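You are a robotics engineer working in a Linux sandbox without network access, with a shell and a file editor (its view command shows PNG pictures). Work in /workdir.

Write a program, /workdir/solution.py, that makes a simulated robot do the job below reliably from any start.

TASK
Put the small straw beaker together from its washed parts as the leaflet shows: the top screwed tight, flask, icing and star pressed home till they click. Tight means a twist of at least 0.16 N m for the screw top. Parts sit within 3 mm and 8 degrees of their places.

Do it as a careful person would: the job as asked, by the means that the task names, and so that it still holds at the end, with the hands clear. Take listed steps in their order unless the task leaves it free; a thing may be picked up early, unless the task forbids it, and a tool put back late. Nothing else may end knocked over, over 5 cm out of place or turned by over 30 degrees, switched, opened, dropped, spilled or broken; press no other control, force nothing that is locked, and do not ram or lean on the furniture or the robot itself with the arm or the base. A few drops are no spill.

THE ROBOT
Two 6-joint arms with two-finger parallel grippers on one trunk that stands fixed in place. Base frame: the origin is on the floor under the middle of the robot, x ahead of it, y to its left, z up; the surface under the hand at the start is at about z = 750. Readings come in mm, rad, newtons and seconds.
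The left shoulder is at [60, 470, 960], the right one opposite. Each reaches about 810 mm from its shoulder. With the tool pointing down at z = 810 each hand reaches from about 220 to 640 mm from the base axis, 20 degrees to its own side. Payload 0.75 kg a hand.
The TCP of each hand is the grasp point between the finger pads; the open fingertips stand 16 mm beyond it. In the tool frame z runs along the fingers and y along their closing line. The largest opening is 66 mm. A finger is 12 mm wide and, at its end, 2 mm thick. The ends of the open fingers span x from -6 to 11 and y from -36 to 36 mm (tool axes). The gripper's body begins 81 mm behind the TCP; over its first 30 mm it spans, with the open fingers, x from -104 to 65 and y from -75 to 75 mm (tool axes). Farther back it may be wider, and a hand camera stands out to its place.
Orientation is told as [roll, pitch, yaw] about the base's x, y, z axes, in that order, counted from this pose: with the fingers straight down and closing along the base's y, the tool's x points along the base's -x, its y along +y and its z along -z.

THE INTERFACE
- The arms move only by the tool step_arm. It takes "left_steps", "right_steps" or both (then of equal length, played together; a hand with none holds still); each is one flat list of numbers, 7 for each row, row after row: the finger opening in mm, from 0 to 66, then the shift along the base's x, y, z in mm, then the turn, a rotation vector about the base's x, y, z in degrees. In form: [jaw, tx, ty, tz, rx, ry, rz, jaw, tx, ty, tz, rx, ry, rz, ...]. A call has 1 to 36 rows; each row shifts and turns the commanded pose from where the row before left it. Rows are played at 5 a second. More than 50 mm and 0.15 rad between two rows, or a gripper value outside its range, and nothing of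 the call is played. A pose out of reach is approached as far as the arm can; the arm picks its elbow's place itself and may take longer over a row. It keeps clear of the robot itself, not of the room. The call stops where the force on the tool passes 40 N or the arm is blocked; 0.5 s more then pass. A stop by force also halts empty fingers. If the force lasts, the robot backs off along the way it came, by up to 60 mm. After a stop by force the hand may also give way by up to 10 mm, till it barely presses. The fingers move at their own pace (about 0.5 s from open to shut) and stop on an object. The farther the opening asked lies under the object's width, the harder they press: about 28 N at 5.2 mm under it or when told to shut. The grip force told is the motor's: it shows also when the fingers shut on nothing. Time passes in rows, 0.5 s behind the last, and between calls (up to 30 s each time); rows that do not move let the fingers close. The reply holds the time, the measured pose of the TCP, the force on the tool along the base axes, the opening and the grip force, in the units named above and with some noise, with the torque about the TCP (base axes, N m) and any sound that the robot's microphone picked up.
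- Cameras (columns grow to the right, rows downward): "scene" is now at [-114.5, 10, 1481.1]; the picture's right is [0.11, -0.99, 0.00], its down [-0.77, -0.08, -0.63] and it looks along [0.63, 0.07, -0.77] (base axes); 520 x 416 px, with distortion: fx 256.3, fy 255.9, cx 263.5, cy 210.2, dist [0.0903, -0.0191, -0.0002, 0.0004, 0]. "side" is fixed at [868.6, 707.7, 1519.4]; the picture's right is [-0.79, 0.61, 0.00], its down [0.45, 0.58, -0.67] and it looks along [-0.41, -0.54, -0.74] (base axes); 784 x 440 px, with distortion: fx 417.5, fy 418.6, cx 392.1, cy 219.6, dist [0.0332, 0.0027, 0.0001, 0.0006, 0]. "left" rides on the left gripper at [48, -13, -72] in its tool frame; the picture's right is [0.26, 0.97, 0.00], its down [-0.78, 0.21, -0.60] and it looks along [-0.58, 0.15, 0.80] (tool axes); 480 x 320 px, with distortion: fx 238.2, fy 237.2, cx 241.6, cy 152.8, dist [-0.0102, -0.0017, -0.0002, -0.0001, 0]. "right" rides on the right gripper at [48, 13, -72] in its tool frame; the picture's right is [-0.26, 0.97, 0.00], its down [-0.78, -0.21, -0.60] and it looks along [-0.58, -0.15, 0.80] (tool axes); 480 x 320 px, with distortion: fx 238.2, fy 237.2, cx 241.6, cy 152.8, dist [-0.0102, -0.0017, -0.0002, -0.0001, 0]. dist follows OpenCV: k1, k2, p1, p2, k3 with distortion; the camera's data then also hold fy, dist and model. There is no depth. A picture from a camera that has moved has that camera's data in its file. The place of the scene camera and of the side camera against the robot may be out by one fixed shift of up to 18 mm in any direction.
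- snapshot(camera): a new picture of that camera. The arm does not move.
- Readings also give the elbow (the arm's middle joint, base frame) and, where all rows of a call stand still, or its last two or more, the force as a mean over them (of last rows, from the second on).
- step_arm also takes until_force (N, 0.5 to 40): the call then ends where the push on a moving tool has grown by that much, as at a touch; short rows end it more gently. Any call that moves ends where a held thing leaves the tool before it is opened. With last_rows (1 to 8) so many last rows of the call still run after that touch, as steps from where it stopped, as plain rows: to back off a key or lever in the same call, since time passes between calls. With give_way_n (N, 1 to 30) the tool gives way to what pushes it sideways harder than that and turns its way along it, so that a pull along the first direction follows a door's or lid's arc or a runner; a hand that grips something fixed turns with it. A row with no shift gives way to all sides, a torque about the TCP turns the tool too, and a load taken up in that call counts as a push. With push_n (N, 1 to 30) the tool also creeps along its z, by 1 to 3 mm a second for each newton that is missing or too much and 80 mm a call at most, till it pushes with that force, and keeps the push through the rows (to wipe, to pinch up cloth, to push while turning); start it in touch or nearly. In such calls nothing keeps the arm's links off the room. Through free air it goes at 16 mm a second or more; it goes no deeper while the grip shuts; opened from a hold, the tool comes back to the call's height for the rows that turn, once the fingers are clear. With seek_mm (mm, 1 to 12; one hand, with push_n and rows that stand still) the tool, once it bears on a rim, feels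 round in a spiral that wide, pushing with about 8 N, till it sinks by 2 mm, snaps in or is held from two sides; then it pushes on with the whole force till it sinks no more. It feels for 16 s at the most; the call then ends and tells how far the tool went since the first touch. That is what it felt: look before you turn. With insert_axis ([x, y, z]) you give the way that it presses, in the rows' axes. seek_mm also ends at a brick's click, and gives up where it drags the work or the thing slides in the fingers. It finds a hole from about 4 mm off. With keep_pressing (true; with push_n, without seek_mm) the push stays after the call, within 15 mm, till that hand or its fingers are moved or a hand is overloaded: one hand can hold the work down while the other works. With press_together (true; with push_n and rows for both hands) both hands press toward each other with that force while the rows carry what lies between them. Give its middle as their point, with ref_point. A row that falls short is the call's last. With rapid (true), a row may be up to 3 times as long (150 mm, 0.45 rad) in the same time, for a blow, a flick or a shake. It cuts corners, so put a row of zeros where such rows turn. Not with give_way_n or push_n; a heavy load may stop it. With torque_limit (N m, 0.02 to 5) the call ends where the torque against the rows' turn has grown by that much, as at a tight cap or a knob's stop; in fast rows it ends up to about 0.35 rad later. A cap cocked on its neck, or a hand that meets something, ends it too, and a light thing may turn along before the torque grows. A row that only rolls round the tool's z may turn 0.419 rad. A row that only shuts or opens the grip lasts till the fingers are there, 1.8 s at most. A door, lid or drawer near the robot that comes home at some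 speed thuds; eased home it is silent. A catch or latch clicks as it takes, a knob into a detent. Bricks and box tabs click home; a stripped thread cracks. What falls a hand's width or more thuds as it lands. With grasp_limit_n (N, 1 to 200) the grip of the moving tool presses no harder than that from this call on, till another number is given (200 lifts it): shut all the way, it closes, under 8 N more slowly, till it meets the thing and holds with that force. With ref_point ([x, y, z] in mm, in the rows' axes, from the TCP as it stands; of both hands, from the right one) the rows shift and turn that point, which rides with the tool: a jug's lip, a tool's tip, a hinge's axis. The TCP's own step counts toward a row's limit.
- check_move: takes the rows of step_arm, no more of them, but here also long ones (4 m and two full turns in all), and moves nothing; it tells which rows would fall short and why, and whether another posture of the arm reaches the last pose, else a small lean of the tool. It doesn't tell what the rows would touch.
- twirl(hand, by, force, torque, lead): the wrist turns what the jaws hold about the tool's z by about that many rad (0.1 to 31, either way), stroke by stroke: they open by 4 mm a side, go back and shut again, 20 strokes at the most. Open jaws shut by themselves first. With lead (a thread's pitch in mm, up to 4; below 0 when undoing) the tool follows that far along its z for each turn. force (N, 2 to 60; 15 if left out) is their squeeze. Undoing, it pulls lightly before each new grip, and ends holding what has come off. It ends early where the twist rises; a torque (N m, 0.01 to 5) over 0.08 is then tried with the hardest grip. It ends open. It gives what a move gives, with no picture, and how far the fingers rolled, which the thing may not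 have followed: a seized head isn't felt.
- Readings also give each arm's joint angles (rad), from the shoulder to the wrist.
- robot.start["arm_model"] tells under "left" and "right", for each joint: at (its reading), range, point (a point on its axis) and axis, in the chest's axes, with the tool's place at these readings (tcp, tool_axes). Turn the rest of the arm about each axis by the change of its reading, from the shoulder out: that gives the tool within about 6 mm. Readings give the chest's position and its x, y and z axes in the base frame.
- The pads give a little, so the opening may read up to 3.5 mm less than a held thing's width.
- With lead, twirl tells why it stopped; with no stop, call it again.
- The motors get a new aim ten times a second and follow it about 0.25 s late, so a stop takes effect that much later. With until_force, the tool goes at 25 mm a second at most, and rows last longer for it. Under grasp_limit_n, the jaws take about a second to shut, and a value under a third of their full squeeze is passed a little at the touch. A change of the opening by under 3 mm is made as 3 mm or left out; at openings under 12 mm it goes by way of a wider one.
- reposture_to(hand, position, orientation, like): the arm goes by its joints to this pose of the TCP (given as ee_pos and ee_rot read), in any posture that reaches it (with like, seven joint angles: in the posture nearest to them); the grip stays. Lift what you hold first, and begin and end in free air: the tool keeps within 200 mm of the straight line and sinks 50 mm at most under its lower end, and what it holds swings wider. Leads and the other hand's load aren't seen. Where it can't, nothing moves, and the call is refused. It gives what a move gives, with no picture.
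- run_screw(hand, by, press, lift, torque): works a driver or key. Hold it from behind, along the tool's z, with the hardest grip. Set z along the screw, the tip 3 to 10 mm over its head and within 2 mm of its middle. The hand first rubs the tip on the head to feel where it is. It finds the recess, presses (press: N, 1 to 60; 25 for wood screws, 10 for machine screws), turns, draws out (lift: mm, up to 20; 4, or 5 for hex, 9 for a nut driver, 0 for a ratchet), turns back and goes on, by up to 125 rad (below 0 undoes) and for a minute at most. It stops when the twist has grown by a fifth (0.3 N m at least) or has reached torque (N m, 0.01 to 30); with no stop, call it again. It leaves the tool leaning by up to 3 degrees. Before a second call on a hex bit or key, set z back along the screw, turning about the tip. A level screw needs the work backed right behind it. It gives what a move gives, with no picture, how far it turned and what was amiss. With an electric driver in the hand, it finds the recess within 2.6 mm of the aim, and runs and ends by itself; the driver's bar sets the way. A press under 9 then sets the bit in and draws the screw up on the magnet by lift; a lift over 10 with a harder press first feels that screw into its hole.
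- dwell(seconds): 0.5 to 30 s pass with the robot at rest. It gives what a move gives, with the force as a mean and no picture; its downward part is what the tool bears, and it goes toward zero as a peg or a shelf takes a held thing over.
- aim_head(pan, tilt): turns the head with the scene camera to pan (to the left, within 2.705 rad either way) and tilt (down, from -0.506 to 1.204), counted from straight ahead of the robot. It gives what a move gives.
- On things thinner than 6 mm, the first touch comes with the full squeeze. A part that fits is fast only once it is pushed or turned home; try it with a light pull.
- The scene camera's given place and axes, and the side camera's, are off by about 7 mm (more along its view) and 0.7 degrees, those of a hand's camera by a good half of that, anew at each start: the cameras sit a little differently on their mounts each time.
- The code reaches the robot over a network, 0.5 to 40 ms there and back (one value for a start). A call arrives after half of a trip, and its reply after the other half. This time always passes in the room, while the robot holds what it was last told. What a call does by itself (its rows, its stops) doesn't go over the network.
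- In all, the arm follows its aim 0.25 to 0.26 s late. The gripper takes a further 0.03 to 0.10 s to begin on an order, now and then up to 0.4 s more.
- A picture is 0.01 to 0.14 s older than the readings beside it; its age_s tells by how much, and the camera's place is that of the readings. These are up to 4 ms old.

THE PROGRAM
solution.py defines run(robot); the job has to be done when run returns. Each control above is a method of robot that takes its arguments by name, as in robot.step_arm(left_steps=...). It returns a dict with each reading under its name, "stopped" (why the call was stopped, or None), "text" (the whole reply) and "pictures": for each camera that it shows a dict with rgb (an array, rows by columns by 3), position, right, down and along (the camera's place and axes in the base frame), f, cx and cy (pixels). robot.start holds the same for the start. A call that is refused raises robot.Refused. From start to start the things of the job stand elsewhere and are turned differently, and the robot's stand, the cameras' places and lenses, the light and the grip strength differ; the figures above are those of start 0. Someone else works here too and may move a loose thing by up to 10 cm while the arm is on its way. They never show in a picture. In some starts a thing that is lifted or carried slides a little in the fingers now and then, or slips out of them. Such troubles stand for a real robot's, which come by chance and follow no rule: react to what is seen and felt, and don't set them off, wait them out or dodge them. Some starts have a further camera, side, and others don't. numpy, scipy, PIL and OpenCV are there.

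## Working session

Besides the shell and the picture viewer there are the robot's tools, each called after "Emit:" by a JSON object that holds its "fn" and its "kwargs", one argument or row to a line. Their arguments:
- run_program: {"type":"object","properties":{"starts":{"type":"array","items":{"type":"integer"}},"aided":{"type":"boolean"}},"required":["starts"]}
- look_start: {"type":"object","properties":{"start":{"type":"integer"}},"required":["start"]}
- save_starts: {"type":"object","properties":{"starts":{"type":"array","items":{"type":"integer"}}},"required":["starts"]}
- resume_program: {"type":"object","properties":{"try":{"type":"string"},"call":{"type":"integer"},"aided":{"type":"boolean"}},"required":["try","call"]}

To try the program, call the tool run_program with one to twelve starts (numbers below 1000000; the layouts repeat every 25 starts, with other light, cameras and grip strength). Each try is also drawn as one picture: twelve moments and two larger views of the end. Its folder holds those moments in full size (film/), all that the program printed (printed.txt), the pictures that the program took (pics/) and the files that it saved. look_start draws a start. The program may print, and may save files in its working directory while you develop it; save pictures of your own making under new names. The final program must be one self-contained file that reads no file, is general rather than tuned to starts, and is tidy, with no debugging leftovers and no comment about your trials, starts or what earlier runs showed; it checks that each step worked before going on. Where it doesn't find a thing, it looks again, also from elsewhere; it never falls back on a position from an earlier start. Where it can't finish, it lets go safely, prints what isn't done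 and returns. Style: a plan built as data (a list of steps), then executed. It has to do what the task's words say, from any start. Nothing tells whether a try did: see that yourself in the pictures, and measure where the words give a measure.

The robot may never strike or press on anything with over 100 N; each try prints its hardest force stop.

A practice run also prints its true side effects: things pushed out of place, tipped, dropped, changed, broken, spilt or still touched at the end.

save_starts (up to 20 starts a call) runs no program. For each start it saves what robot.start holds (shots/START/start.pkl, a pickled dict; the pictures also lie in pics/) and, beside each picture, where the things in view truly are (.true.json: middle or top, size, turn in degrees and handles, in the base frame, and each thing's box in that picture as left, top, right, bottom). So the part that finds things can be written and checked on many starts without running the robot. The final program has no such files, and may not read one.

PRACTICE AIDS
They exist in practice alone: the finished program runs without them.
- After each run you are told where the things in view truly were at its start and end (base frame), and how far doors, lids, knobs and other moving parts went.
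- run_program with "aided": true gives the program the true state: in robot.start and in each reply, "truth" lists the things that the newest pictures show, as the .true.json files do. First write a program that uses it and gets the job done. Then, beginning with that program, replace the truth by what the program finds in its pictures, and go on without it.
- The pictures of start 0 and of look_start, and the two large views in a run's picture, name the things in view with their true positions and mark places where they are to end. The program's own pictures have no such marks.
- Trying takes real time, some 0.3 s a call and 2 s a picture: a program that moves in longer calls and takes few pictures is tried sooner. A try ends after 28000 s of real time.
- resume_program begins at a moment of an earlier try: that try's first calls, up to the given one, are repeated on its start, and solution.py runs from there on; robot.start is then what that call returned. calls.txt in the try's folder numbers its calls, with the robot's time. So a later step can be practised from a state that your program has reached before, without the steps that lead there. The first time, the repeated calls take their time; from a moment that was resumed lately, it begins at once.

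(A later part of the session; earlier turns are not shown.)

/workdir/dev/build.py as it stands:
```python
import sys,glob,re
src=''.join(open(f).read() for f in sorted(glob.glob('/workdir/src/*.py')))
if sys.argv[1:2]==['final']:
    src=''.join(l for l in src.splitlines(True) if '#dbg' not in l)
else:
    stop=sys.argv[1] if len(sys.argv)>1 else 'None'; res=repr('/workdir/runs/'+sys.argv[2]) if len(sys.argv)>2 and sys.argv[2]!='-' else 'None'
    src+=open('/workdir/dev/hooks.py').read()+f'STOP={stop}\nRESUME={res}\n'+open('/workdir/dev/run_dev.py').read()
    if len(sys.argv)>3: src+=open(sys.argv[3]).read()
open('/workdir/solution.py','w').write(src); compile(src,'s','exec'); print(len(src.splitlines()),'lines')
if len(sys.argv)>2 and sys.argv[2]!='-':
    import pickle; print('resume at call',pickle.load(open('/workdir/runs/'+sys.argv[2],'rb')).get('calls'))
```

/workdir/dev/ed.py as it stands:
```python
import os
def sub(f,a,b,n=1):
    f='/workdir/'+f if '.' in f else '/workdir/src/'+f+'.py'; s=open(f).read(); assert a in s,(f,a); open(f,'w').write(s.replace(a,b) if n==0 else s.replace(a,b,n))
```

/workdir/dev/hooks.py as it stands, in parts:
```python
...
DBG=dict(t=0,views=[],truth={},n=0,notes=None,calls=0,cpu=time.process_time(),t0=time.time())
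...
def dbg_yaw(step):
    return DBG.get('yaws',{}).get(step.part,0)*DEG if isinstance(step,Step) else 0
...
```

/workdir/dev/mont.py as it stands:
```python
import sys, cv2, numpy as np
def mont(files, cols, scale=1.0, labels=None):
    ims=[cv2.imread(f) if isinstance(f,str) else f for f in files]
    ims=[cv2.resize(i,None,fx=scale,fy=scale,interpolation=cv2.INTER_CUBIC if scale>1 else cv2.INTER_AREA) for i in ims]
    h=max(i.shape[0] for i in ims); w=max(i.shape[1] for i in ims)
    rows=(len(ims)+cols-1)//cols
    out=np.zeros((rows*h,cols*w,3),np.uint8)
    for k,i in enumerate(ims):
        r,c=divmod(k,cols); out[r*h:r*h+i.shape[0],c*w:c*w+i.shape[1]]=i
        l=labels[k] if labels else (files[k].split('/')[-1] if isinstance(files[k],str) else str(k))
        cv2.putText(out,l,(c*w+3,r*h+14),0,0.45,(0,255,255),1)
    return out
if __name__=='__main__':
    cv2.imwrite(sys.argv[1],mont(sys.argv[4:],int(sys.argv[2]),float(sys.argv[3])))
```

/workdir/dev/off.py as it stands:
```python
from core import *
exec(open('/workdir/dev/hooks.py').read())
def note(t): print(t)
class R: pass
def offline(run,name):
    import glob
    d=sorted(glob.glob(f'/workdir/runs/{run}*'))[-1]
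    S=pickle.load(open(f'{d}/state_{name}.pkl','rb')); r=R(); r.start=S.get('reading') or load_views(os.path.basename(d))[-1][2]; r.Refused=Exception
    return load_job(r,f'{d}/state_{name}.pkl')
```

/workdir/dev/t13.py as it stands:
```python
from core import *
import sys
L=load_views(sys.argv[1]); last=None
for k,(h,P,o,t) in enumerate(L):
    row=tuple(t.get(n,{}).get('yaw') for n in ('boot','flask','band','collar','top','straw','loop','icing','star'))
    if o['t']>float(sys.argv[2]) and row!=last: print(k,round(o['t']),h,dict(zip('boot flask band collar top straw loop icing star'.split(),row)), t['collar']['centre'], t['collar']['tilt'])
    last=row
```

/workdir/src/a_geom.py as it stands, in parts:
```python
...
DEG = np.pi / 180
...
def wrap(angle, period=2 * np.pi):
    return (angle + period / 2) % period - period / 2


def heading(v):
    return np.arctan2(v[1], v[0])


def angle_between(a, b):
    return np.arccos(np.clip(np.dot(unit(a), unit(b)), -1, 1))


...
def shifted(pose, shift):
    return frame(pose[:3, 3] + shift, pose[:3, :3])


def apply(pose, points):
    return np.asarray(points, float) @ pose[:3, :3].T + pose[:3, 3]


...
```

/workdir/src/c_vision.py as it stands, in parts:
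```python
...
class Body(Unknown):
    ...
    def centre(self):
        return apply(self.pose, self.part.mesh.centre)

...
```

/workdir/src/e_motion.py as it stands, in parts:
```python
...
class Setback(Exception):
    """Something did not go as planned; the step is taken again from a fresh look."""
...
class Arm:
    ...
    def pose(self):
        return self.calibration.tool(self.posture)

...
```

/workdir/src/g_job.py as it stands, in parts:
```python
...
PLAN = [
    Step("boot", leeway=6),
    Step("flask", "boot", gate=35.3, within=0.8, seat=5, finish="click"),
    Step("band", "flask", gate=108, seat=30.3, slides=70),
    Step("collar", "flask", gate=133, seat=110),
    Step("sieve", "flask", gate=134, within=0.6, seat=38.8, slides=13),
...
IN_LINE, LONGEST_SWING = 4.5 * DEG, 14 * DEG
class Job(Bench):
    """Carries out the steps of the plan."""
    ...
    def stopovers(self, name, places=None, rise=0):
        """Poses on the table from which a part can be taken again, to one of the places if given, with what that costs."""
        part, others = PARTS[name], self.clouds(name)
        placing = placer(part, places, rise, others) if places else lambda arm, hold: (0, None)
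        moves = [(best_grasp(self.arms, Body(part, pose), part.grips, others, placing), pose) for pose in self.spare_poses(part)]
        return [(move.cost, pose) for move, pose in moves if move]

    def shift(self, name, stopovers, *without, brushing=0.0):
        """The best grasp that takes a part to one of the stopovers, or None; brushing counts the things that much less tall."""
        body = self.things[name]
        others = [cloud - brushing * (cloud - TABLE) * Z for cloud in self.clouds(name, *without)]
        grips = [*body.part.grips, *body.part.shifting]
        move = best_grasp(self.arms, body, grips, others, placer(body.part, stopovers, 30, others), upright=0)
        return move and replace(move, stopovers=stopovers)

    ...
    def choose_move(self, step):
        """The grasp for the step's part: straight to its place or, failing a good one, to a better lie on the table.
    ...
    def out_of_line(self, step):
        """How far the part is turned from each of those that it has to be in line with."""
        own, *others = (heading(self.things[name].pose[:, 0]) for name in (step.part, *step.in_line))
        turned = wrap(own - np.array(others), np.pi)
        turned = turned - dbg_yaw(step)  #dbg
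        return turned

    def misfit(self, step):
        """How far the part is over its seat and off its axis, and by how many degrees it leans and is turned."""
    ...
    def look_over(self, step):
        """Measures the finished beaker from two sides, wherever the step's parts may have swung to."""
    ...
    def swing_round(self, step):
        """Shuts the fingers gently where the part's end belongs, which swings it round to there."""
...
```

```bash
cd /workdir/dev; cat > e1.py <<'EOF'
from ed import sub
sub('g_job','''            yaws = [(0, heading(self.things[step.in_line[0]].pose[:, 0]) + flip) for flip in (0, np.pi)]
            yaws = [(0, yaw + dbg_yaw(step)) for _, yaw in yaws]  #dbg
''','''            handles = heading(self.things[step.in_line[0]].pose[:, 0])
            handles += dbg_yaw(step)  #dbg
            yaws = [(abs(off) / 2.5, handles + (line + off) * DEG) for line in (0, 180) for off in (0, -15, 15, -30, 30)]
''')
sub('g_job','''        turned = wrap(own - np.array(others), np.pi)
        turned = turned - dbg_yaw(step)  #dbg
        return turned
''','''        return wrap(own - np.array(others), np.pi)
''')
sub('g_job','''        """How far the part is over its seat and off its axis, and by how many degrees it leans and is turned."""''',
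'''        """How far the part is over its seat and off its axis, and by how many degrees it leans."""''')
sub('g_job','''        off, turned = np.hypot(*apply(pose, level * Z)[:2]), np.abs(self.out_of_line(step)).max(initial=0)
        return pose[2, 3] - step.seat, off, angle_between(pose[:3, 2], Z) / DEG, turned / DEG
''','''        return pose[2, 3] - step.seat, np.hypot(*apply(pose, level * Z)[:2]), angle_between(pose[:3, 2], Z) / DEG
''')
sub('g_job','''high, off, lean, turned = self.misfit(step)''','''high, off, lean = self.misfit(step)''')
sub('g_job',''' and lean < 14 * scope and turned < 30''',''' and lean < 14 * scope''')
sub('g_job','''high, off, lean, _ = self.misfit(step)''','''high, off, lean = self.misfit(step)''')
sub('g_job','''            travel = max(gate - apply(seated, foot)[2], 0)
''','''            if arm.held.x[6] > step.squash:
                seated = shifted(seated, (step.gate - step.seat) * Z)
            travel = max(gate - apply(seated, foot)[2], 0)
''')
sub('g_job','''    till the next part holds it down.
''','''    till the next part holds it down. Squashed by more than that share, it is let go at the gate to spring open.
''')
sub('g_job','''    brink: float = 0.0
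''','''    brink: float = 0.0
    squash: float = 1.0
''')
sub('g_job','''in_line=("collar",), brink=27),''','''in_line=("collar",), brink=27, squash=0.12),''')
sub('g_job','''        self.look_over(step)
        if np.abs(self.out_of_line(step)).max() > IN_LINE:
            self.swing_round(step)
            self.look_over(step)
        if np.abs(self.out_of_line(step)).max() > IN_LINE:
            raise Setback(f"the {step.part} is out of line")
''','''        for swings_left in (2, 1, 0):
            self.look_over(step)
            if np.abs(self.out_of_line(step)).max() < IN_LINE:
                return
            if swings_left:
                self.swing_round(step)
        raise Setback(f"the {step.part} is out of line")
''')
EOF
python e1.py; cd ..; cat > dev/x_res.py <<'EOF'

DBG['yaws']={'star':12,'loop':-10}
_run=run
def run(robot):
    _choose=Job.choose_move
    def choose(self,step):
        if step.part=='loop' and not DBG.get('laid'):
            if self.things['loop'].centre[2]>765:
                places,rise=self.places(step)
                return self.shift('loop',self.stopovers('loop',places,rise))
            DBG['laid']=True
        return _choose(self,step)
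    Job.choose_move=choose
    _run(robot)
EOF
python dev/build.py None 063_start436/state_loop.pkl dev/x_res.py; cat > dev/t12.py <<'EOF'
from off import *
import time
job=offline('063_start436','loop')
step=PLAN[8]; t=time.time()
m=job.choose_move(step); print(m.cost,m.part.name,m.arm.hand,m.hold.lean,m.hold.grip.height,m.hold.grip.depth,m.stopovers and len(m.stopovers),time.time()-t, m.place.round(1), heading(m.place[:,0])/DEG, heading(job.things['collar'].pose[:,0])/DEG)
places,rise=job.places(step); m=job.shift('loop',job.stopovers('loop',places,rise)); print(m.cost)
EOF
cd dev; python t12.py
```

```text
2548 lines
resume at call 975Traceback (most recent call last):
  File "/workdir/dev/t12.py", line 5, in <module>
    m=job.choose_move(step); print(m.cost,m.part.name,m.arm.hand,m.hold.lean,m.hold.grip.height,m.hold.grip.depth,m.stopovers and len(m.stopovers),time.time()-t, m.place.round(1), heading(m.place[:,0])/DEG, heading(job.things['collar'].pose[:,0])/DEG)
  File "/workdir/src/g_job.py", line 443, in choose_move
    places, rise = self.places(step)
                   ~~~~~~~~~~~^^^^^^
  File "/workdir/src/g_job.py", line 384, in places
    handles += dbg_yaw(step)  #dbg
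               ^^^^^^^
NameError: name 'dbg_yaw' is not defined
```

```bash
cd /workdir/dev; python - <<'EOF'
s=open('off.py').read()
s=s.replace("class R: pass","import core; core.note=note; core.dbg_yaw=dbg_yaw; core.DBG=DBG\nclass R: pass")
open('off.py','w').write(s)
EOF
python t12.py
```

```text
8.123803990473721 loop right 30 2.1 4 None 0.2846944332122803 [[ -1.    0.1  -0.  297.5]
 [ -0.1  -1.   -0.   74.3]
 [  0.    0.    1.  901.9]
 [  0.    0.    0.    1. ]] -175.8605153250528 -10.860515325052777
20.98660213206639
```

Emit:
{"fn": "resume_program", "kwargs": {
  "try": "063_start436",
  "call": 975,
  "aided": true
}}

```text
start 436: the program ran to its end; ended at 2024 s after 794 calls; force stops 0; side effects: none; picture: runs/068_start436/film.png
truly, at the start (base frame, mm): striped boot middle [430.0, 114.0, 767.0], turned 22.0 degrees; grip band middle [283.0, 301.0, 766.0], turned -19.0 degrees; handle collar middle [336.0, -18.0, 782.0], turned 36.0 degrees; fruit sieve middle [693.0, 484.0, 801.0], turned -149.0 degrees; seal ring middle [441.0, -13.0, 774.0], turned -104.0 degrees; straw middle [478.0, -217.0, 828.0], turned -104.0 degrees; carrying loop middle [419.0, -104.0, 774.0], turned -104.0 degrees; small flask middle [592.0, 257.0, 776.0], turned 24.0 degrees; screw top middle [527.0, 442.0, 770.0], turned -139.0 degrees; icing dome middle [397.0, 327.0, 759.0], turned -132.0 degrees; small star cap middle [701.0, -221.0, 757.0], turned -30.0 degrees; drying board middle [457.0, -114.0, 791.0], turned -104.0 degrees
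truly, at the end (base frame, mm): striped boot middle [295.0, 72.0, 767.0], turned -67.0 degrees; grip band middle [295.0, 72.0, 801.0], turned -62.0 degrees; handle collar middle [295.0, 73.0, 837.0], turned -95.0 degrees; fruit sieve middle [295.0, 72.0, 845.0], turned 102.0 degrees; seal ring middle [295.0, 73.0, 894.0], turned -138.0 degrees; straw middle [295.0, 72.0, 875.0], turned -169.0 degrees; carrying loop middle [297.0, 97.0, 903.0], turned 86.0 degrees; small flask middle [295.0, 72.0, 822.0], turned 169.0 degrees; screw top middle [295.0, 72.0, 893.0], turned 106.0 degrees; icing dome middle [295.0, 72.0, 915.0], turned 140.0 degrees; small star cap middle [295.0, 72.0, 953.0], turned 87.0 degrees
loop: the fingers met something on their way
loop: the fingers met something on their way
loop: no hand can take the loop to its place
loop: the fingers met something on their way
loop: the beaker has been moved
star: the star is out of line
star: the star is out of line
star: the star is out of line
star: the star is out of line
star: the star is out of line
built 11 t 2024.2
```

```bash
cd /workdir; d=$(ls -d runs/068* | tail -1); grep -v "glide ahead\|  parts\| press \| boot at" $d/notes.txt | cut -c1-190 | head -90
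```

```text
0 == loop call 975 cpu 1 real 1787
0 pick loop right cost 21.0 direct False lean 0 open 54 tool z [ 0.  0. -1.] q [ 47.  40.  83.  -3.  55. -32.]
1011   m001 0.87 loop at [414.9 -80.4 772.5] tilt 0.8 d [ 0.2 -0.2  0.6] [ 0.2 -0.7  0.1] sq 0.00 true-est [ 3.   0.9 -0.4] tilt 0
1022  shut 29.7 force 2.8 at (np.float64(-0.07642685788292942), array([-0.11183462, -0.40427899, -0.00228538]))
1025   m002 0.96 loop at [413.9 -83.7 807. ] tilt 7.0 d [ 0. -0.  0.] [-0.  0.  0.] sq 0.01 true-est [ 2.4  1.7 -1. ] tilt 7
1030   m003 0.97 loop at [278.5 -40.  795.1] tilt 0.3 d [-0. -0.  0.] [ 0. -0.  0.] sq -0.01 true-est [ 2.4  2.4 -1.1] tilt 1
1032    met at 29.0 push 7.1 free 0.3
1038 pick loop left cost 12.8 direct True lean 0 open 54 tool z [-0. -0. -1.] q [  63.   60.   47.    1.   71. -118.]
1048   m004 0.82 loop at [275.4 -33.2 749.3] tilt 0.0 d [-2.   4.7 -0.7] [ 0.  -0.1 -4.7] sq -0.00 true-est [ 3.7 -3.7  0.6] tilt 0
1055    met at 2.7 push 7.6 free -0.2
1057    met at 17.9 push 11.4 free -0.2
1057 SETBACK loop: the fingers met something on their way
1057 == setback1019 call 1019 cpu 20 real 1876
1065 pick loop left cost 16.8 direct True lean 0 open 54 tool z [-0.  0. -1.] q [  63.   59.   50.    1.   70. -122.]
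1083   m005 0.78 loop at [275.3 -33.2 749. ] tilt 0.4 d [-0.1  0.  -0.1] [-0.2 -0.3  0. ] sq -0.00 true-est [ 3.8 -3.7  0.7] tilt 0
1096    met at 14.8 push 10.5 free 2.3
1096 SETBACK loop: the fingers met something on their way
1096 == setback1050 call 1050 cpu 36 real 1959
1106 SETBACK loop: no hand can take the loop to its place
1106 == setback1062 call 1062 cpu 62 real 2000
1153     guess loop share 0.63 support 0.62 at [301. -40. 752.] axis [ 0. -0.  1.]
1153     guess loop share 0.61 support 0.69 at [300. -40. 753.] axis [ 0. -0.  1.]
1153 pick loop left cost 11.9 direct True lean 0 open 54 tool z [-0.  0. -1.] q [  63.   60.   47.    1.   71. -122.]
1165   m008 0.78 loop at [275.7 -33.  749.9] tilt 0.3 d [-0.9  4.7 -0.6] [-0.  -0.3 -0.4] sq -0.00 true-est [ 3.4 -3.9 -0.1] tilt 0
1172    met at 10.1 push 9.1 free 0.8
1172 SETBACK loop: the fingers met something on their way
1172 == setback1088 call 1088 cpu 66 real 2053
1181 pick loop left cost 12.5 direct True lean 0 open 54 tool z [ 0. -0. -1.] q [  63.   59.   50.    1.   70. -122.]
1184   m009 0.82 loop at [275.5 -33.2 749.5] tilt 0.8 d [-0.2 -0.1 -0.2] [ 0.4 -0.4  0.3] sq -0.00 true-est [ 3.6 -3.8  0.1] tilt 0
1195    met at 3.7 push 5.8 free -0.7
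1199  shut 19.5 force 3.1 at (np.float64(-2.1811032235806493), array([-1.27508972, -0.30491692, -0.01052778]))
1204   m010 0.94 loop at [276.4 -34.6 788.8] tilt 0.3 d [-0.  0.  0.] [-0.1 -0.   0. ] sq 0.34 true-est [ 3.6 -3.1  1.2] tilt 1
1225   m013 0.91 loop at [296.3  75.9 959.9] tilt 2.2 d [ 0.1  0.2 -0.1] [ 2.5  0.3 -0.4] sq 0.33 true-est [ 4.1 -2.3  0.8] tilt 1
1225   m013 0.68 straw at [295.6  81.9 805.4] tilt 0.1 d [ 0.3 -0.1  0. ] [ 0.  0. -0.] sq -0.00 true-est [ 4.4 -1.8  0.1] tilt 0
1225   m013 0.90 loop at [296.3  75.9 959.9] tilt 2.3 d [ 0.1  0.2 -0.1] [ 2.5  0.3 -0.4] sq 0.33 true-est [ 4.1 -2.3  0.8] tilt 1
1225   m013 0.68 straw at [295.6  82.  805.4] tilt 0.1 d [ 0.3 -0.1  0. ] [ 0.  0. -0.] sq 0.00 true-est [ 4.4 -1.9  0.1] tilt 0
1225   m013 0.89 loop at [296.3  75.9 959.9] tilt 2.3 d [ 0.1  0.2 -0.1] [ 2.6  0.3 -0.4] sq 0.33 true-est [ 4.1 -2.3  0.8] tilt 1
1225   m013 0.71 straw at [295.6  81.9 805.5] tilt 0.1 d [ 0.4 -0.2  0.1] [0.  0.  0.1] sq 0.00 true-est [ 4.3 -1.9 -0. ] tilt 0
1225   traced beaker to [295.  82. 750.] from [298.  74. 750.] 0.80
1225 SETBACK loop: the beaker has been moved
1225 == setback1136 call 1136 cpu 74 real 2128
1245   m016 0.89 loop at [294.9  83.5 959.8] tilt 0.9 d [ 0.3  0.2 -0.3] [ 0.2  0.6 -0.3] sq 0.35 true-est [ 3.9 -2.1  0.7] tilt 2
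1245   m016 0.64 straw at [295.9  82.6 805.3] tilt 0.2 d [ 0.4 -0.2  0.1] [0. 0. 0.] sq 0.00 true-est [ 4.  -2.4  0.2] tilt 0
1257  loop attempt: 0.0 of 0.0 left; [ 0.2 -0.1  0. ]
1264   m018 0.64 loop at [294.5  83.2 902.2] tilt 2.4 d [-1.2  0.7 -8.2] [0.5 1.8 1. ] sq 0.00 true-est [ 5.5 -2.6 -2.2] tilt 0
1264   m018 0.70 straw at [295.7  82.1 804.6] tilt 0.1 d [ 0.3 -0.2 -0.1] [0. 0. 0.] sq -0.00 true-est [ 4.2 -2.   0.9] tilt 0
1264 misfit loop [2.8 1.4 2.4] support 0.64
1264 == icing call 1170 cpu 79 real 2178
1264 pick icing left cost 2.4 direct True lean 0 open 66.0 tool z [ 0.  0. -1.] q [ 23.  25. 117.   1.  37.   5.]
1283   m019 0.92 icing at [395.3 329.9 750.3] tilt 0.2 d [0.3 0.1 0.4] [-0.2  0.   0.1] sq -0.00 true-est [ 1.7 -2.9 -0.1] tilt 0
1295  shut 50.7 force 33.4 at (np.float64(-0.38435297812533614), array([-0.16527137,  0.09054343, -0.00021847]))
1299   m020 0.92 icing at [397.2 329.3 793.5] tilt 1.7 d [-0.  0.  0.] [-0.  -0.  -0.1] sq -0.00 true-est [ 1.7 -3.1 -0.3] tilt 0
1318   m023 0.84 icing at [294.4  82.7 959.4] tilt 1.6 d [ 0.2 -0.  -0.6] [ 1.1 -1.4 -0.2] sq 0.00 true-est [ 3.5 -1.9  0.9] tilt 2
1318   m023 0.77 loop at [295.9  82.2 899.7] tilt 0.3 d [-0.1  0.2  0.1] [ 0.  -0.   0.3] sq 0.00 true-est [ 4.3 -1.6  1.1] tilt 0
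1333  icing attempt: 21.7 of 25.0 left; [-0.4  0.3  0. ]
1338    met at 6.9 push 6.1 free 0.9
1338  hop attempt 0: 6.9
1338   truth loop [286.0, 100.0, 903.0] 0° [900.0, 905.0]; icing [300.0, 79.0, 920.0] 2° [910.0, 930.0]
1343    met at 7.6 push 8.1 free 0.9
1343  hop attempt 1: 7.6
1343   truth loop [286.0, 100.0, 903.0] 0° [900.0, 906.0]; icing [302.0, 78.0, 921.0] 2° [911.0, 931.0]
1351    met at 2.2 push 6.1 free 1.8
1351  hop attempt 2: 2.2
1358   >> heard: snap
1366   m027 0.90 icing at [295.3  82.2 905.4] tilt 0.2 d [ 0.  -0.4  4.3] [-0.6  0.1  3.3] sq 0.00 true-est [ 4.7 -2.2  0.8] tilt 0
1366   m027 0.86 loop at [294.5  81.9 900.6] tilt 0.2 d [-0.1 -0.1  0.1] [ 0.   0.  -1.3] sq -0.00 true-est [ 4.2 -2.5  0.3] tilt 0
1366 misfit icing [-0.1  0.7  0.5] support 0.90
1366 == star call 1270 cpu 94 real 2329
1366 pick star right cost 8.1 direct True lean 50 open 64 tool z [ 0.34  0.59 -0.73] q [ 12.  64.  51.  44.  43. 102.]
1378   m028 0.79 star at [ 712.5 -197.7  758.7] tilt 91.9 d [-1.9 -1.2  0.2] [-0.9  0.5 -0.5] sq -0.00 true-est [373.8 -43.4 236.3] tilt 0
1386  shut 38.4 force 33.1 at (np.float64(-0.6250302512809784), array([-0.13106649, -0.153311  , -0.11137245]))
1391   m029 0.70 star at [ 716.1 -194.   806.8] tilt 98.4 d [-0.1 -0.1  2.1] [0.2 3.6 0.4] sq -0.00 true-est [370.1 -47.4 191.4] tilt 0
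1409   m032 0.82 star at [295.4  83.2 959.4] tilt 5.0 d [-0.4 -0.3 -0.4] [-0.2 -5.4  0.4] sq -0.00 true-est [ 1.7  0.1 -2. ] tilt 5
1409   m032 0.86 icing at [297.5  79.7 907.7] tilt 0.3 d [0.1 0.2 0. ] [-0.   0.  -0.3] sq 0.00 true-est [ 2.5  0.3 -1.4] tilt 0
1409   m032 0.82 star at [295.4  83.2 959.4] tilt 5.0 d [-0.4 -0.3 -0.4] [-0.2 -5.4  0.4] sq -0.00 true-est [ 1.7  0.1 -2. ] tilt 5
1409   m032 0.87 icing at [297.5  79.7 907.7] tilt 0.3 d [0.1 0.2 0. ] [-0.   0.  -0.4] sq 0.00 true-est [ 2.5  0.4 -1.4] tilt 0
1421  star attempt: 15.9 of 20.0 left; [ 0.3 -0.4  0. ]
1430    met at 0.7 push 5.3 free 1.4
1430  hop attempt 0: 0.7
1433   >> heard: snap
1440   m034 0.84 star at [300.7  80.2 924.9] tilt 0.7 d [ 1.5  3.6 -0.1] [-0.   0.9 -1.1] sq 0.00 true-est [ 2.  -1.5 -0.6] tilt 0
1440   m034 0.78 icing at [299.8  79.5 906.6] tilt 0.2 d [ 0.2 -0.   0.1] [-0.   0.  -0.3] sq 0.00 true-est [ 3.2 -0.5 -0.3] tilt 0
1440 misfit star [-0.6  1.7  0.9] support 0.84
1440 == align_star call 1338 cpu 101 real 2431
1453   m036 0.81 star at [298.4  81.1 923.8] tilt 0.3 d [-0.1  0.3 -0.7] [ 0.   0.  -1.3] sq 0.00 true-est [ 4.7 -2.   0.4] tilt 0
1453   m036 0.79 star at [298.4  81.2 923.8] tilt 0.3 d [-0.1  0.3 -0.7] [ 0. -0. -0.] sq -0.00 true-est [ 4.8 -2.1  0.4] tilt 0
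1453 misfit line star [9.8] collar 135.0/-45.0 loop 125.3/125.0 star 144.9/146.0
1453 pick swing star left cost 0.8 lean 0 spin 180 at 42 0.0
1460   m038 0.64 star at [298.2  81.2 924.6] tilt 0.1 d [0.1 0.1 0.1] [-0.  0.  0.] sq -0.00 true-est [ 4.9 -2.1 -0.4] tilt 0
1474  shut 13.8 force 6.0 at (np.float64(-1.7444783017734775), array([ 1.08077582e+00, -7.93511944e-01, -9.99571359e-05]))
```

```bash
cd /workdir; d=runs/068_start436; grep -E "misfit line|pick swing|shut" $d/notes.txt | tail -n +5 | cut -c1-150; cd dev; python t13.py 068_start436 1000 | cut -c1-200; cd ..; python dev/mont.py view/a.png 2 0.8 $(ls $d/m*_swing.jpg | head -4)
```

```text
1453 misfit line star [9.8] collar 135.0/-45.0 loop 125.3/125.0 star 144.9/146.0
1453 pick swing star left cost 0.8 lean 0 spin 180 at 42 0.0
1474  shut 13.8 force 6.0 at (np.float64(-1.7444783017734775), array([ 1.08077582e+00, -7.93511944e-01, -9.99571359e-05]))
1487 misfit line star [10.] collar 134.5/-45.0 loop 124.8/124.0 star 144.5/145.0
1487 pick swing star left cost 0.8 lean 0 spin 180 at 42 0.0
1508  shut 13.8 force 7.1 at (np.float64(-3.5494155184311484), array([ 1.18636995e+00, -1.18481967e+00, -3.49539554e-04]))
1521 misfit line star [9.9] collar -46.3/-46.0 loop 124.1/124.0 star 143.6/144.0
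1533 misfit line star [9.9] collar -46.2/-46.0 loop 124.0/124.0 star 143.8/144.0
1533 pick swing star left cost 0.8 lean 0 spin 180 at 42 0.0
1556  shut 12.0 force 10.4 at (np.float64(-1.6406042317958172), array([ 2.89289032e-01, -5.93082067e-01, -4.13012172e-04]))
1569 misfit line star [9.1] collar -53.5/-53.0 loop 118.6/115.0 star 135.6/136.0
1569 pick swing star left cost 0.8 lean 0 spin 180 at 42 0.0
1591  shut 13.8 force 6.0 at (np.float64(-3.813335668669741), array([-1.35172369e-01, -5.15968081e-01,  2.82465885e-04]))
1604 misfit line star [8.8] collar -53.7/-54.0 loop 115.3/115.0 star 135.2/135.0
1616 misfit line star [8.7] collar -53.7/-54.0 loop 115.3/115.0 star 135.1/135.0
1616 pick swing star left cost 0.8 lean 0 spin 180 at 42 0.0
1638  shut 11.7 force 10.9 at (np.float64(-3.0943126073402545), array([ 1.9121935 , -1.26177635, -0.00210117]))
1651 misfit line star [9.3] collar -61.3/-61.0 loop 110.2/107.0 star 127.9/127.0
1651 pick swing star left cost 0.8 lean 0 spin 180 at 42 0.0
1672  shut 11.7 force 10.4 at (np.float64(-4.434313261883323), array([ 0.94520614, -0.37442947, -0.00109829]))
1685 misfit line star [8.5] collar -68.2/-68.0 loop 102.0/98.0 star 120.3/118.0
1697 misfit line star [8.4] collar -68.2/-68.0 loop 99.6/98.0 star 120.2/118.0
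1697 pick swing star left cost 0.8 lean 0 spin 180 at 42 0.0
1720  shut 11.7 force 11.1 at (np.float64(-1.8145304628631633), array([-0.10212257, -0.27284843, -0.00053521]))
1735 misfit line star [7.3] collar -74.3/-74.0 loop 94.6/92.0 star 113.0/112.0
1735 pick swing star left cost 0.8 lean 0 spin 180 at 42 0.0
1757  shut 12.0 force 9.0 at (np.float64(-2.053509663870745), array([ 0.6474027 , -1.14008092, -0.00276208]))
1769 misfit line star [7.6] collar -80.5/-80.0 loop 87.7/85.0 star 107.1/105.0
1781 misfit line star [8.2] collar -80.6/-80.0 loop 86.3/85.0 star -72.4/105.0
1781 pick swing star left cost 0.8 lean 0 spin 0 at 42 0.0
1802  shut 12.0 force 6.0 at (np.float64(-1.6582843034096622), array([ 0.46146043, -1.30422406,  0.00147088]))
1814 misfit line star [6.1] collar 95.2/-85.0 loop 79.8/76.0 star 101.3/99.0
1814 pick swing star left cost 0.8 lean 0 spin 180 at 42 0.0
1837  shut 11.7 force 10.5 at (np.float64(-4.805854491995939), array([ 1.50844744e+00, -8.97325001e-01, -3.95693710e-04]))
1849 misfit line star [7.5] collar 90.3/-90.0 loop 72.9/71.0 star 97.8/95.0
1861 misfit line star [7.2] collar 90.3/-90.0 loop 72.2/71.0 star 97.5/95.0
1861 pick swing star left cost 0.8 lean 0 spin 180 at 42 0.0
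1882  shut 12.0 force 7.1 at (np.float64(-3.327955760125402), array([-0.11673013, -0.79395105,  0.00155563]))
1893 misfit line star [4.8] collar 86.8/-93.0 loop 69.0/66.0 star 91.6/89.0
1893 pick swing star left cost 0.8 lean 0 spin 180 at 42 0.0
1916  shut 11.7 force 10.9 at (np.float64(-0.9211956353074696), array([-0.17113044, -1.17319233, -0.00345705]))
1928 misfit line star [3.8] collar 85.2/-95.0 loop 64.7/64.0 star 89.0/87.0
1940 misfit line loop [-20.9 -24.8] collar 85.4/-95.0 loop 64.5/64.0 star 89.3/87.0
1940 pick swing loop left cost 1.8 lean 10 spin 180 at 2.1 48
1962  shut 29.4 force 5.1 at (np.float64(-2.5637124414383257), array([ 1.85569261, -0.42180223,  0.00731639]))
1974 misfit line loop [-4.1 -7.8] collar -94.5/-95.0 loop 81.4/84.0 star 89.2/87.0
1974 pick swing loop left cost 1.1 lean 10 spin 180 at 2.1 48
1999  shut 29.4 force 6.6 at (np.float64(-1.7227760776631615), array([ 1.02914416, -1.47852351,  0.14974513]))
2011 misfit line loop [ 0.6 -3. ] collar -94.5/-95.0 loop 86.1/86.0 star 89.1/87.0
0 1011 right {'boot': -14.0, 'flask': -138.0, 'band': -7.0, 'collar': -61.0, 'top': 160.0, 'straw': -115.0, 'loop': -102.0, 'icing': -132.0, 'star': -30.0} [300.0, 75.0, 837.0] 0
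1 1025 right {'boot': -14.0, 'flask': -138.0, 'band': -7.0, 'collar': -61.0, 'top': 160.0, 'straw': -115.0, 'loop': -103.0, 'icing': -132.0, 'star': -30.0} [300.0, 75.0, 837.0] 0
2 1030 right {'boot': -14.0, 'flask': -138.0, 'band': -7.0, 'collar': -61.0, 'top': 160.0, 'straw': -115.0, 'loop': -1.0, 'icing': -132.0, 'star': -30.0} [300.0, 75.0, 837.0] 0
3 1048 left {'boot': -13.0, 'flask': -137.0, 'band': -7.0, 'collar': -61.0, 'top': 160.0, 'straw': -115.0, 'loop': -5.0, 'icing': -132.0, 'star': -30.0} [300.0, 75.0, 837.0] 0
4 1083 left {'boot': -13.0, 'flask': -137.0, 'band': -7.0, 'collar': -53.0, 'top': 161.0, 'straw': -115.0, 'loop': -5.0, 'icing': -132.0, 'star': -30.0} [299.0, 76.0, 837.0] 0
5 1149 right {'boot': -13.0, 'flask': -136.0, 'band': -6.0, 'collar': -53.0, 'top': 161.0, 'straw': -114.0, 'loop': -5.0, 'icing': -132.0, 'star': -30.0} [298.0, 79.0, 837.0] 0
8 1184 left {'boot': -13.0, 'flask': -136.0, 'band': -6.0, 'collar': -52.0, 'top': 161.0, 'straw': -114.0, 'loop': -5.0, 'icing': -132.0, 'star': -30.0} [298.0, 80.0, 837.0] 0
9 1204 left {'boot': -9.0, 'flask': -133.0, 'band': -3.0, 'collar': -45.0, 'top': 165.0, 'straw': -110.0, 'loop': -3.0, 'icing': -132.0, 'star': -30.0} [299.0, 81.0, 837.0] 0
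10 1218 right {'boot': -9.0, 'flask': -133.0, 'band': -3.0, 'collar': -45.0, 'top': 165.0, 'straw': -110.0, 'loop': 160.0, 'icing': -132.0, 'star': -30.0} [299.0, 81.0, 837.0] 0
13 1238 right {'boot': -9.0, 'flask': -133.0, 'band': -3.0, 'collar': -45.0, 'top': 165.0, 'straw': -110.0, 'loop': 125.0, 'icing': -132.0, 'star': -30.0} [299.0, 81.0, 837.0] 0
16 1264 left {'boot': -9.0, 'flask': -133.0, 'band': -3.0, 'collar': -45.0, 'top': 165.0, 'straw': -110.0, 'loop': 126.0, 'icing': -132.0, 'star': -30.0} [299.0, 81.0, 837.0] 0
20 1311 right {'boot': -9.0, 'flask': -133.0, 'band': -3.0, 'collar': -45.0, 'top': 165.0, 'straw': -110.0, 'loop': 126.0, 'icing': -165.0, 'star': -30.0} [299.0, 81.0, 837.0] 0
24 1343 right {'boot': -9.0, 'flask': -133.0, 'band': -3.0, 'collar': -45.0, 'top': 165.0, 'straw': -111.0, 'loop': 126.0, 'icing': -165.0, 'star': -30.0} [299.0, 81.0, 837.0] 0
25 1366 left {'boot': -9.0, 'flask': -132.0, 'band': -2.0, 'collar': -45.0, 'top': 165.0, 'straw': -109.0, 'loop': 125.0, 'icing': -161.0, 'star': -30.0} [299.0, 81.0, 837.0] 0
27 1378 right {'boot': -9.0, 'flask': -132.0, 'band': -2.0, 'collar': -45.0, 'top': 165.0, 'straw': -109.0, 'loop': 125.0, 'icing': -161.0, 'star': 90.0} [299.0, 81.0, 837.0] 0
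29 1404 left {'boot': -9.0, 'flask': -132.0, 'band': -2.0, 'collar': -45.0, 'top': 165.0, 'straw': -109.0, 'loop': 125.0, 'icing': -161.0, 'star': 146.0} [299.0, 81.0, 837.0] 0
32 1440 right {'boot': -9.0, 'flask': -132.0, 'band': -2.0, 'collar': -45.0, 'top': 165.0, 'straw': -110.0, 'loop': 125.0, 'icing': -161.0, 'star': 146.0} [302.0, 80.0, 837.0] 0
38 1474 right {'boot': -9.0, 'flask': -133.0, 'band': -3.0, 'collar': -45.0, 'top': 165.0, 'straw': -110.0, 'loop': 124.0, 'icing': -162.0, 'star': 145.0} [302.0, 79.0, 837.0] 0
44 1508 right {'boot': -10.0, 'flask': -133.0, 'band': -3.0, 'collar': -46.0, 'top': 164.0, 'straw': -111.0, 'loop': 124.0, 'icing': -163.0, 'star': 144.0} [302.0, 79.0, 837.0] 0
52 1556 right {'boot': -18.0, 'flask': -142.0, 'band': -12.0, 'collar': -53.0, 'top': 155.0, 'straw': -120.0, 'loop': 115.0, 'icing': -171.0, 'star': 136.0} [302.0, 79.0, 837.0] 0
54 1565 left {'boot': -19.0, 'flask': -142.0, 'band': -12.0, 'collar': -53.0, 'top': 155.0, 'straw': -120.0, 'loop': 115.0, 'icing': -171.0, 'star': 136.0} [302.0, 79.0, 837.0] 0
58 1591 right {'boot': -19.0, 'flask': -142.0, 'band': -12.0, 'collar': -54.0, 'top': 155.0, 'straw': -120.0, 'loop': 115.0, 'icing': -172.0, 'star': 135.0} [302.0, 79.0, 837.0] 0
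60 1600 left {'boot': -19.0, 'flask': -143.0, 'band': -12.0, 'collar': -54.0, 'top': 155.0, 'straw': -120.0, 'loop': 115.0, 'icing': -172.0, 'star': 135.0} [302.0, 79.0, 837.0] 0
66 1638 right {'boot': -27.0, 'flask': -151.0, 'band': -20.0, 'collar': -61.0, 'top': 147.0, 'straw': -128.0, 'loop': 107.0, 'icing': -180.0, 'star': 127.0} [302.0, 78.0, 837.0] 0
72 1672 right {'boot': -36.0, 'flask': -159.0, 'band': -29.0, 'collar': -68.0, 'top': 138.0, 'straw': -137.0, 'loop': 98.0, 'icing': 171.0, 'star': 118.0} [301.0, 78.0, 837.0] 0
80 1720 right {'boot': -42.0, 'flask': -166.0, 'band': -36.0, 'collar': -74.0, 'top': 131.0, 'straw': -144.0, 'loop': 92.0, 'icing': 165.0, 'star': 112.0} [301.0, 78.0, 837.0] 0
86 1757 right {'boot': -49.0, 'flask': -173.0, 'band': -42.0, 'collar': -80.0, 'top': 125.0, 'straw': -150.0, 'loop': 85.0, 'icing': 158.0, 'star': 105.0} [300.0, 78.0, 837.0] 0
94 1802 right {'boot': -55.0, 'flask': -179.0, 'band': -49.0, 'collar': -85.0, 'top': 119.0, 'straw': -156.0, 'loop': 76.0, 'icing': 152.0, 'star': 99.0} [298.0, 76.0, 837.0] 0
96 1810 left {'boot': -55.0, 'flask': -178.0, 'band': -49.0, 'collar': -85.0, 'top': 119.0, 'straw': -156.0, 'loop': 76.0, 'icing': 152.0, 'star': 99.0} [298.0, 76.0, 837.0] 0
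100 1837 right {'boot': -59.0, 'flask': 177.0, 'band': -53.0, 'collar': -90.0, 'top': 114.0, 'straw': -161.0, 'loop': 71.0, 'icing': 148.0, 'star': 95.0} [296.0, 75.0, 837.0] 1
108 1882 right {'boot': -65.0, 'flask': 171.0, 'band': -59.0, 'collar': -93.0, 'top': 109.0, 'straw': -167.0, 'loop': 66.0, 'icing': 142.0, 'star': 89.0} [296.0, 73.0, 837.0] 0
114 1916 right {'boot': -68.0, 'flask': 169.0, 'band': -62.0, 'collar': -95.0, 'top': 106.0, 'straw': -169.0, 'loop': 64.0, 'icing': 139.0, 'star': 87.0} [295.0, 73.0, 837.0] 0
122 1962 right {'boot': -68.0, 'flask': 169.0, 'band': -62.0, 'collar': -95.0, 'top': 106.0, 'straw': -169.0, 'loop': 84.0, 'icing': 140.0, 'star': 87.0} [296.0, 73.0, 837.0] 0
128 1999 right {'boot': -67.0, 'flask': 169.0, 'band': -62.0, 'collar': -95.0, 'top': 106.0, 'straw': -169.0, 'loop': 86.0, 'icing': 140.0, 'star': 87.0} [295.0, 73.0, 837.0] 0
```

View /workdir/view/a.png

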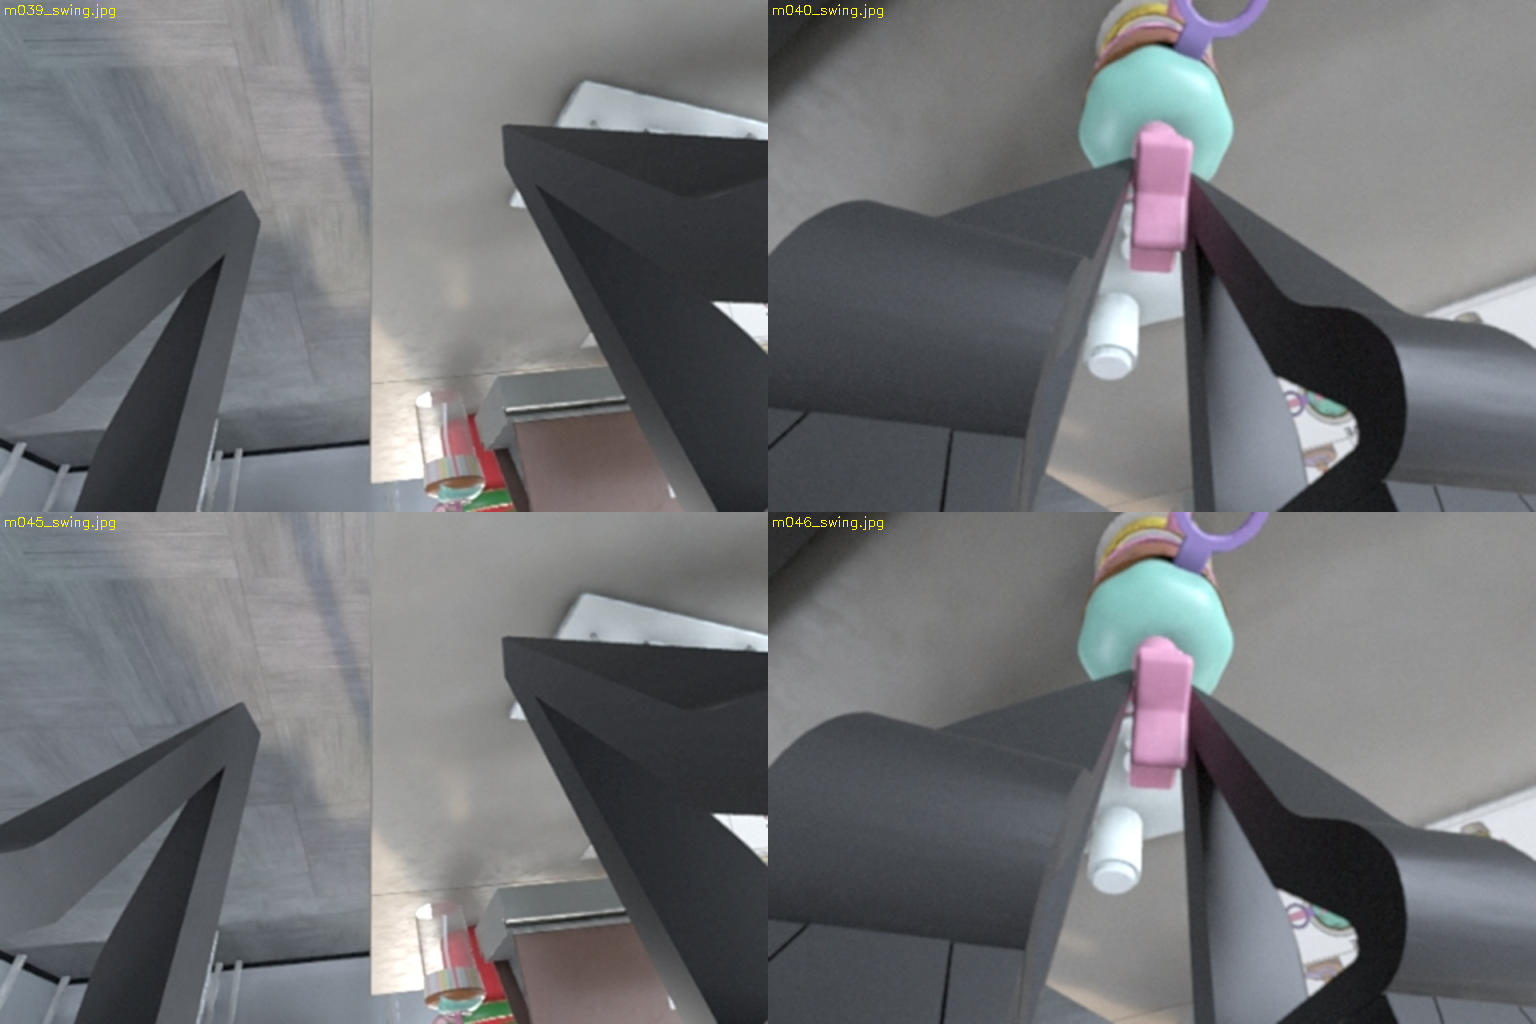

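```bash
cd /workdir; ls; wc -l src/*.py; ls runs | tail -20
```

```text
dev
pics
runs
shots
solution.py
src
start0
view
   191 src/a_geom.py
   174 src/b_parts.py
   335 src/c_vision.py
   238 src/d_find.py
   378 src/e_motion.py
   130 src/f_grasp.py
  1002 src/g_job.py
  2448 total
063_start432
063_start433
063_start434
063_start435
063_start436
063_start437
063_start438
063_start440
063_start442
064_start3
064_start436
065_start3
065_start436
066_start18
066_start25
066_start3
066_start436
067_start3
067_start436
068_start436
```

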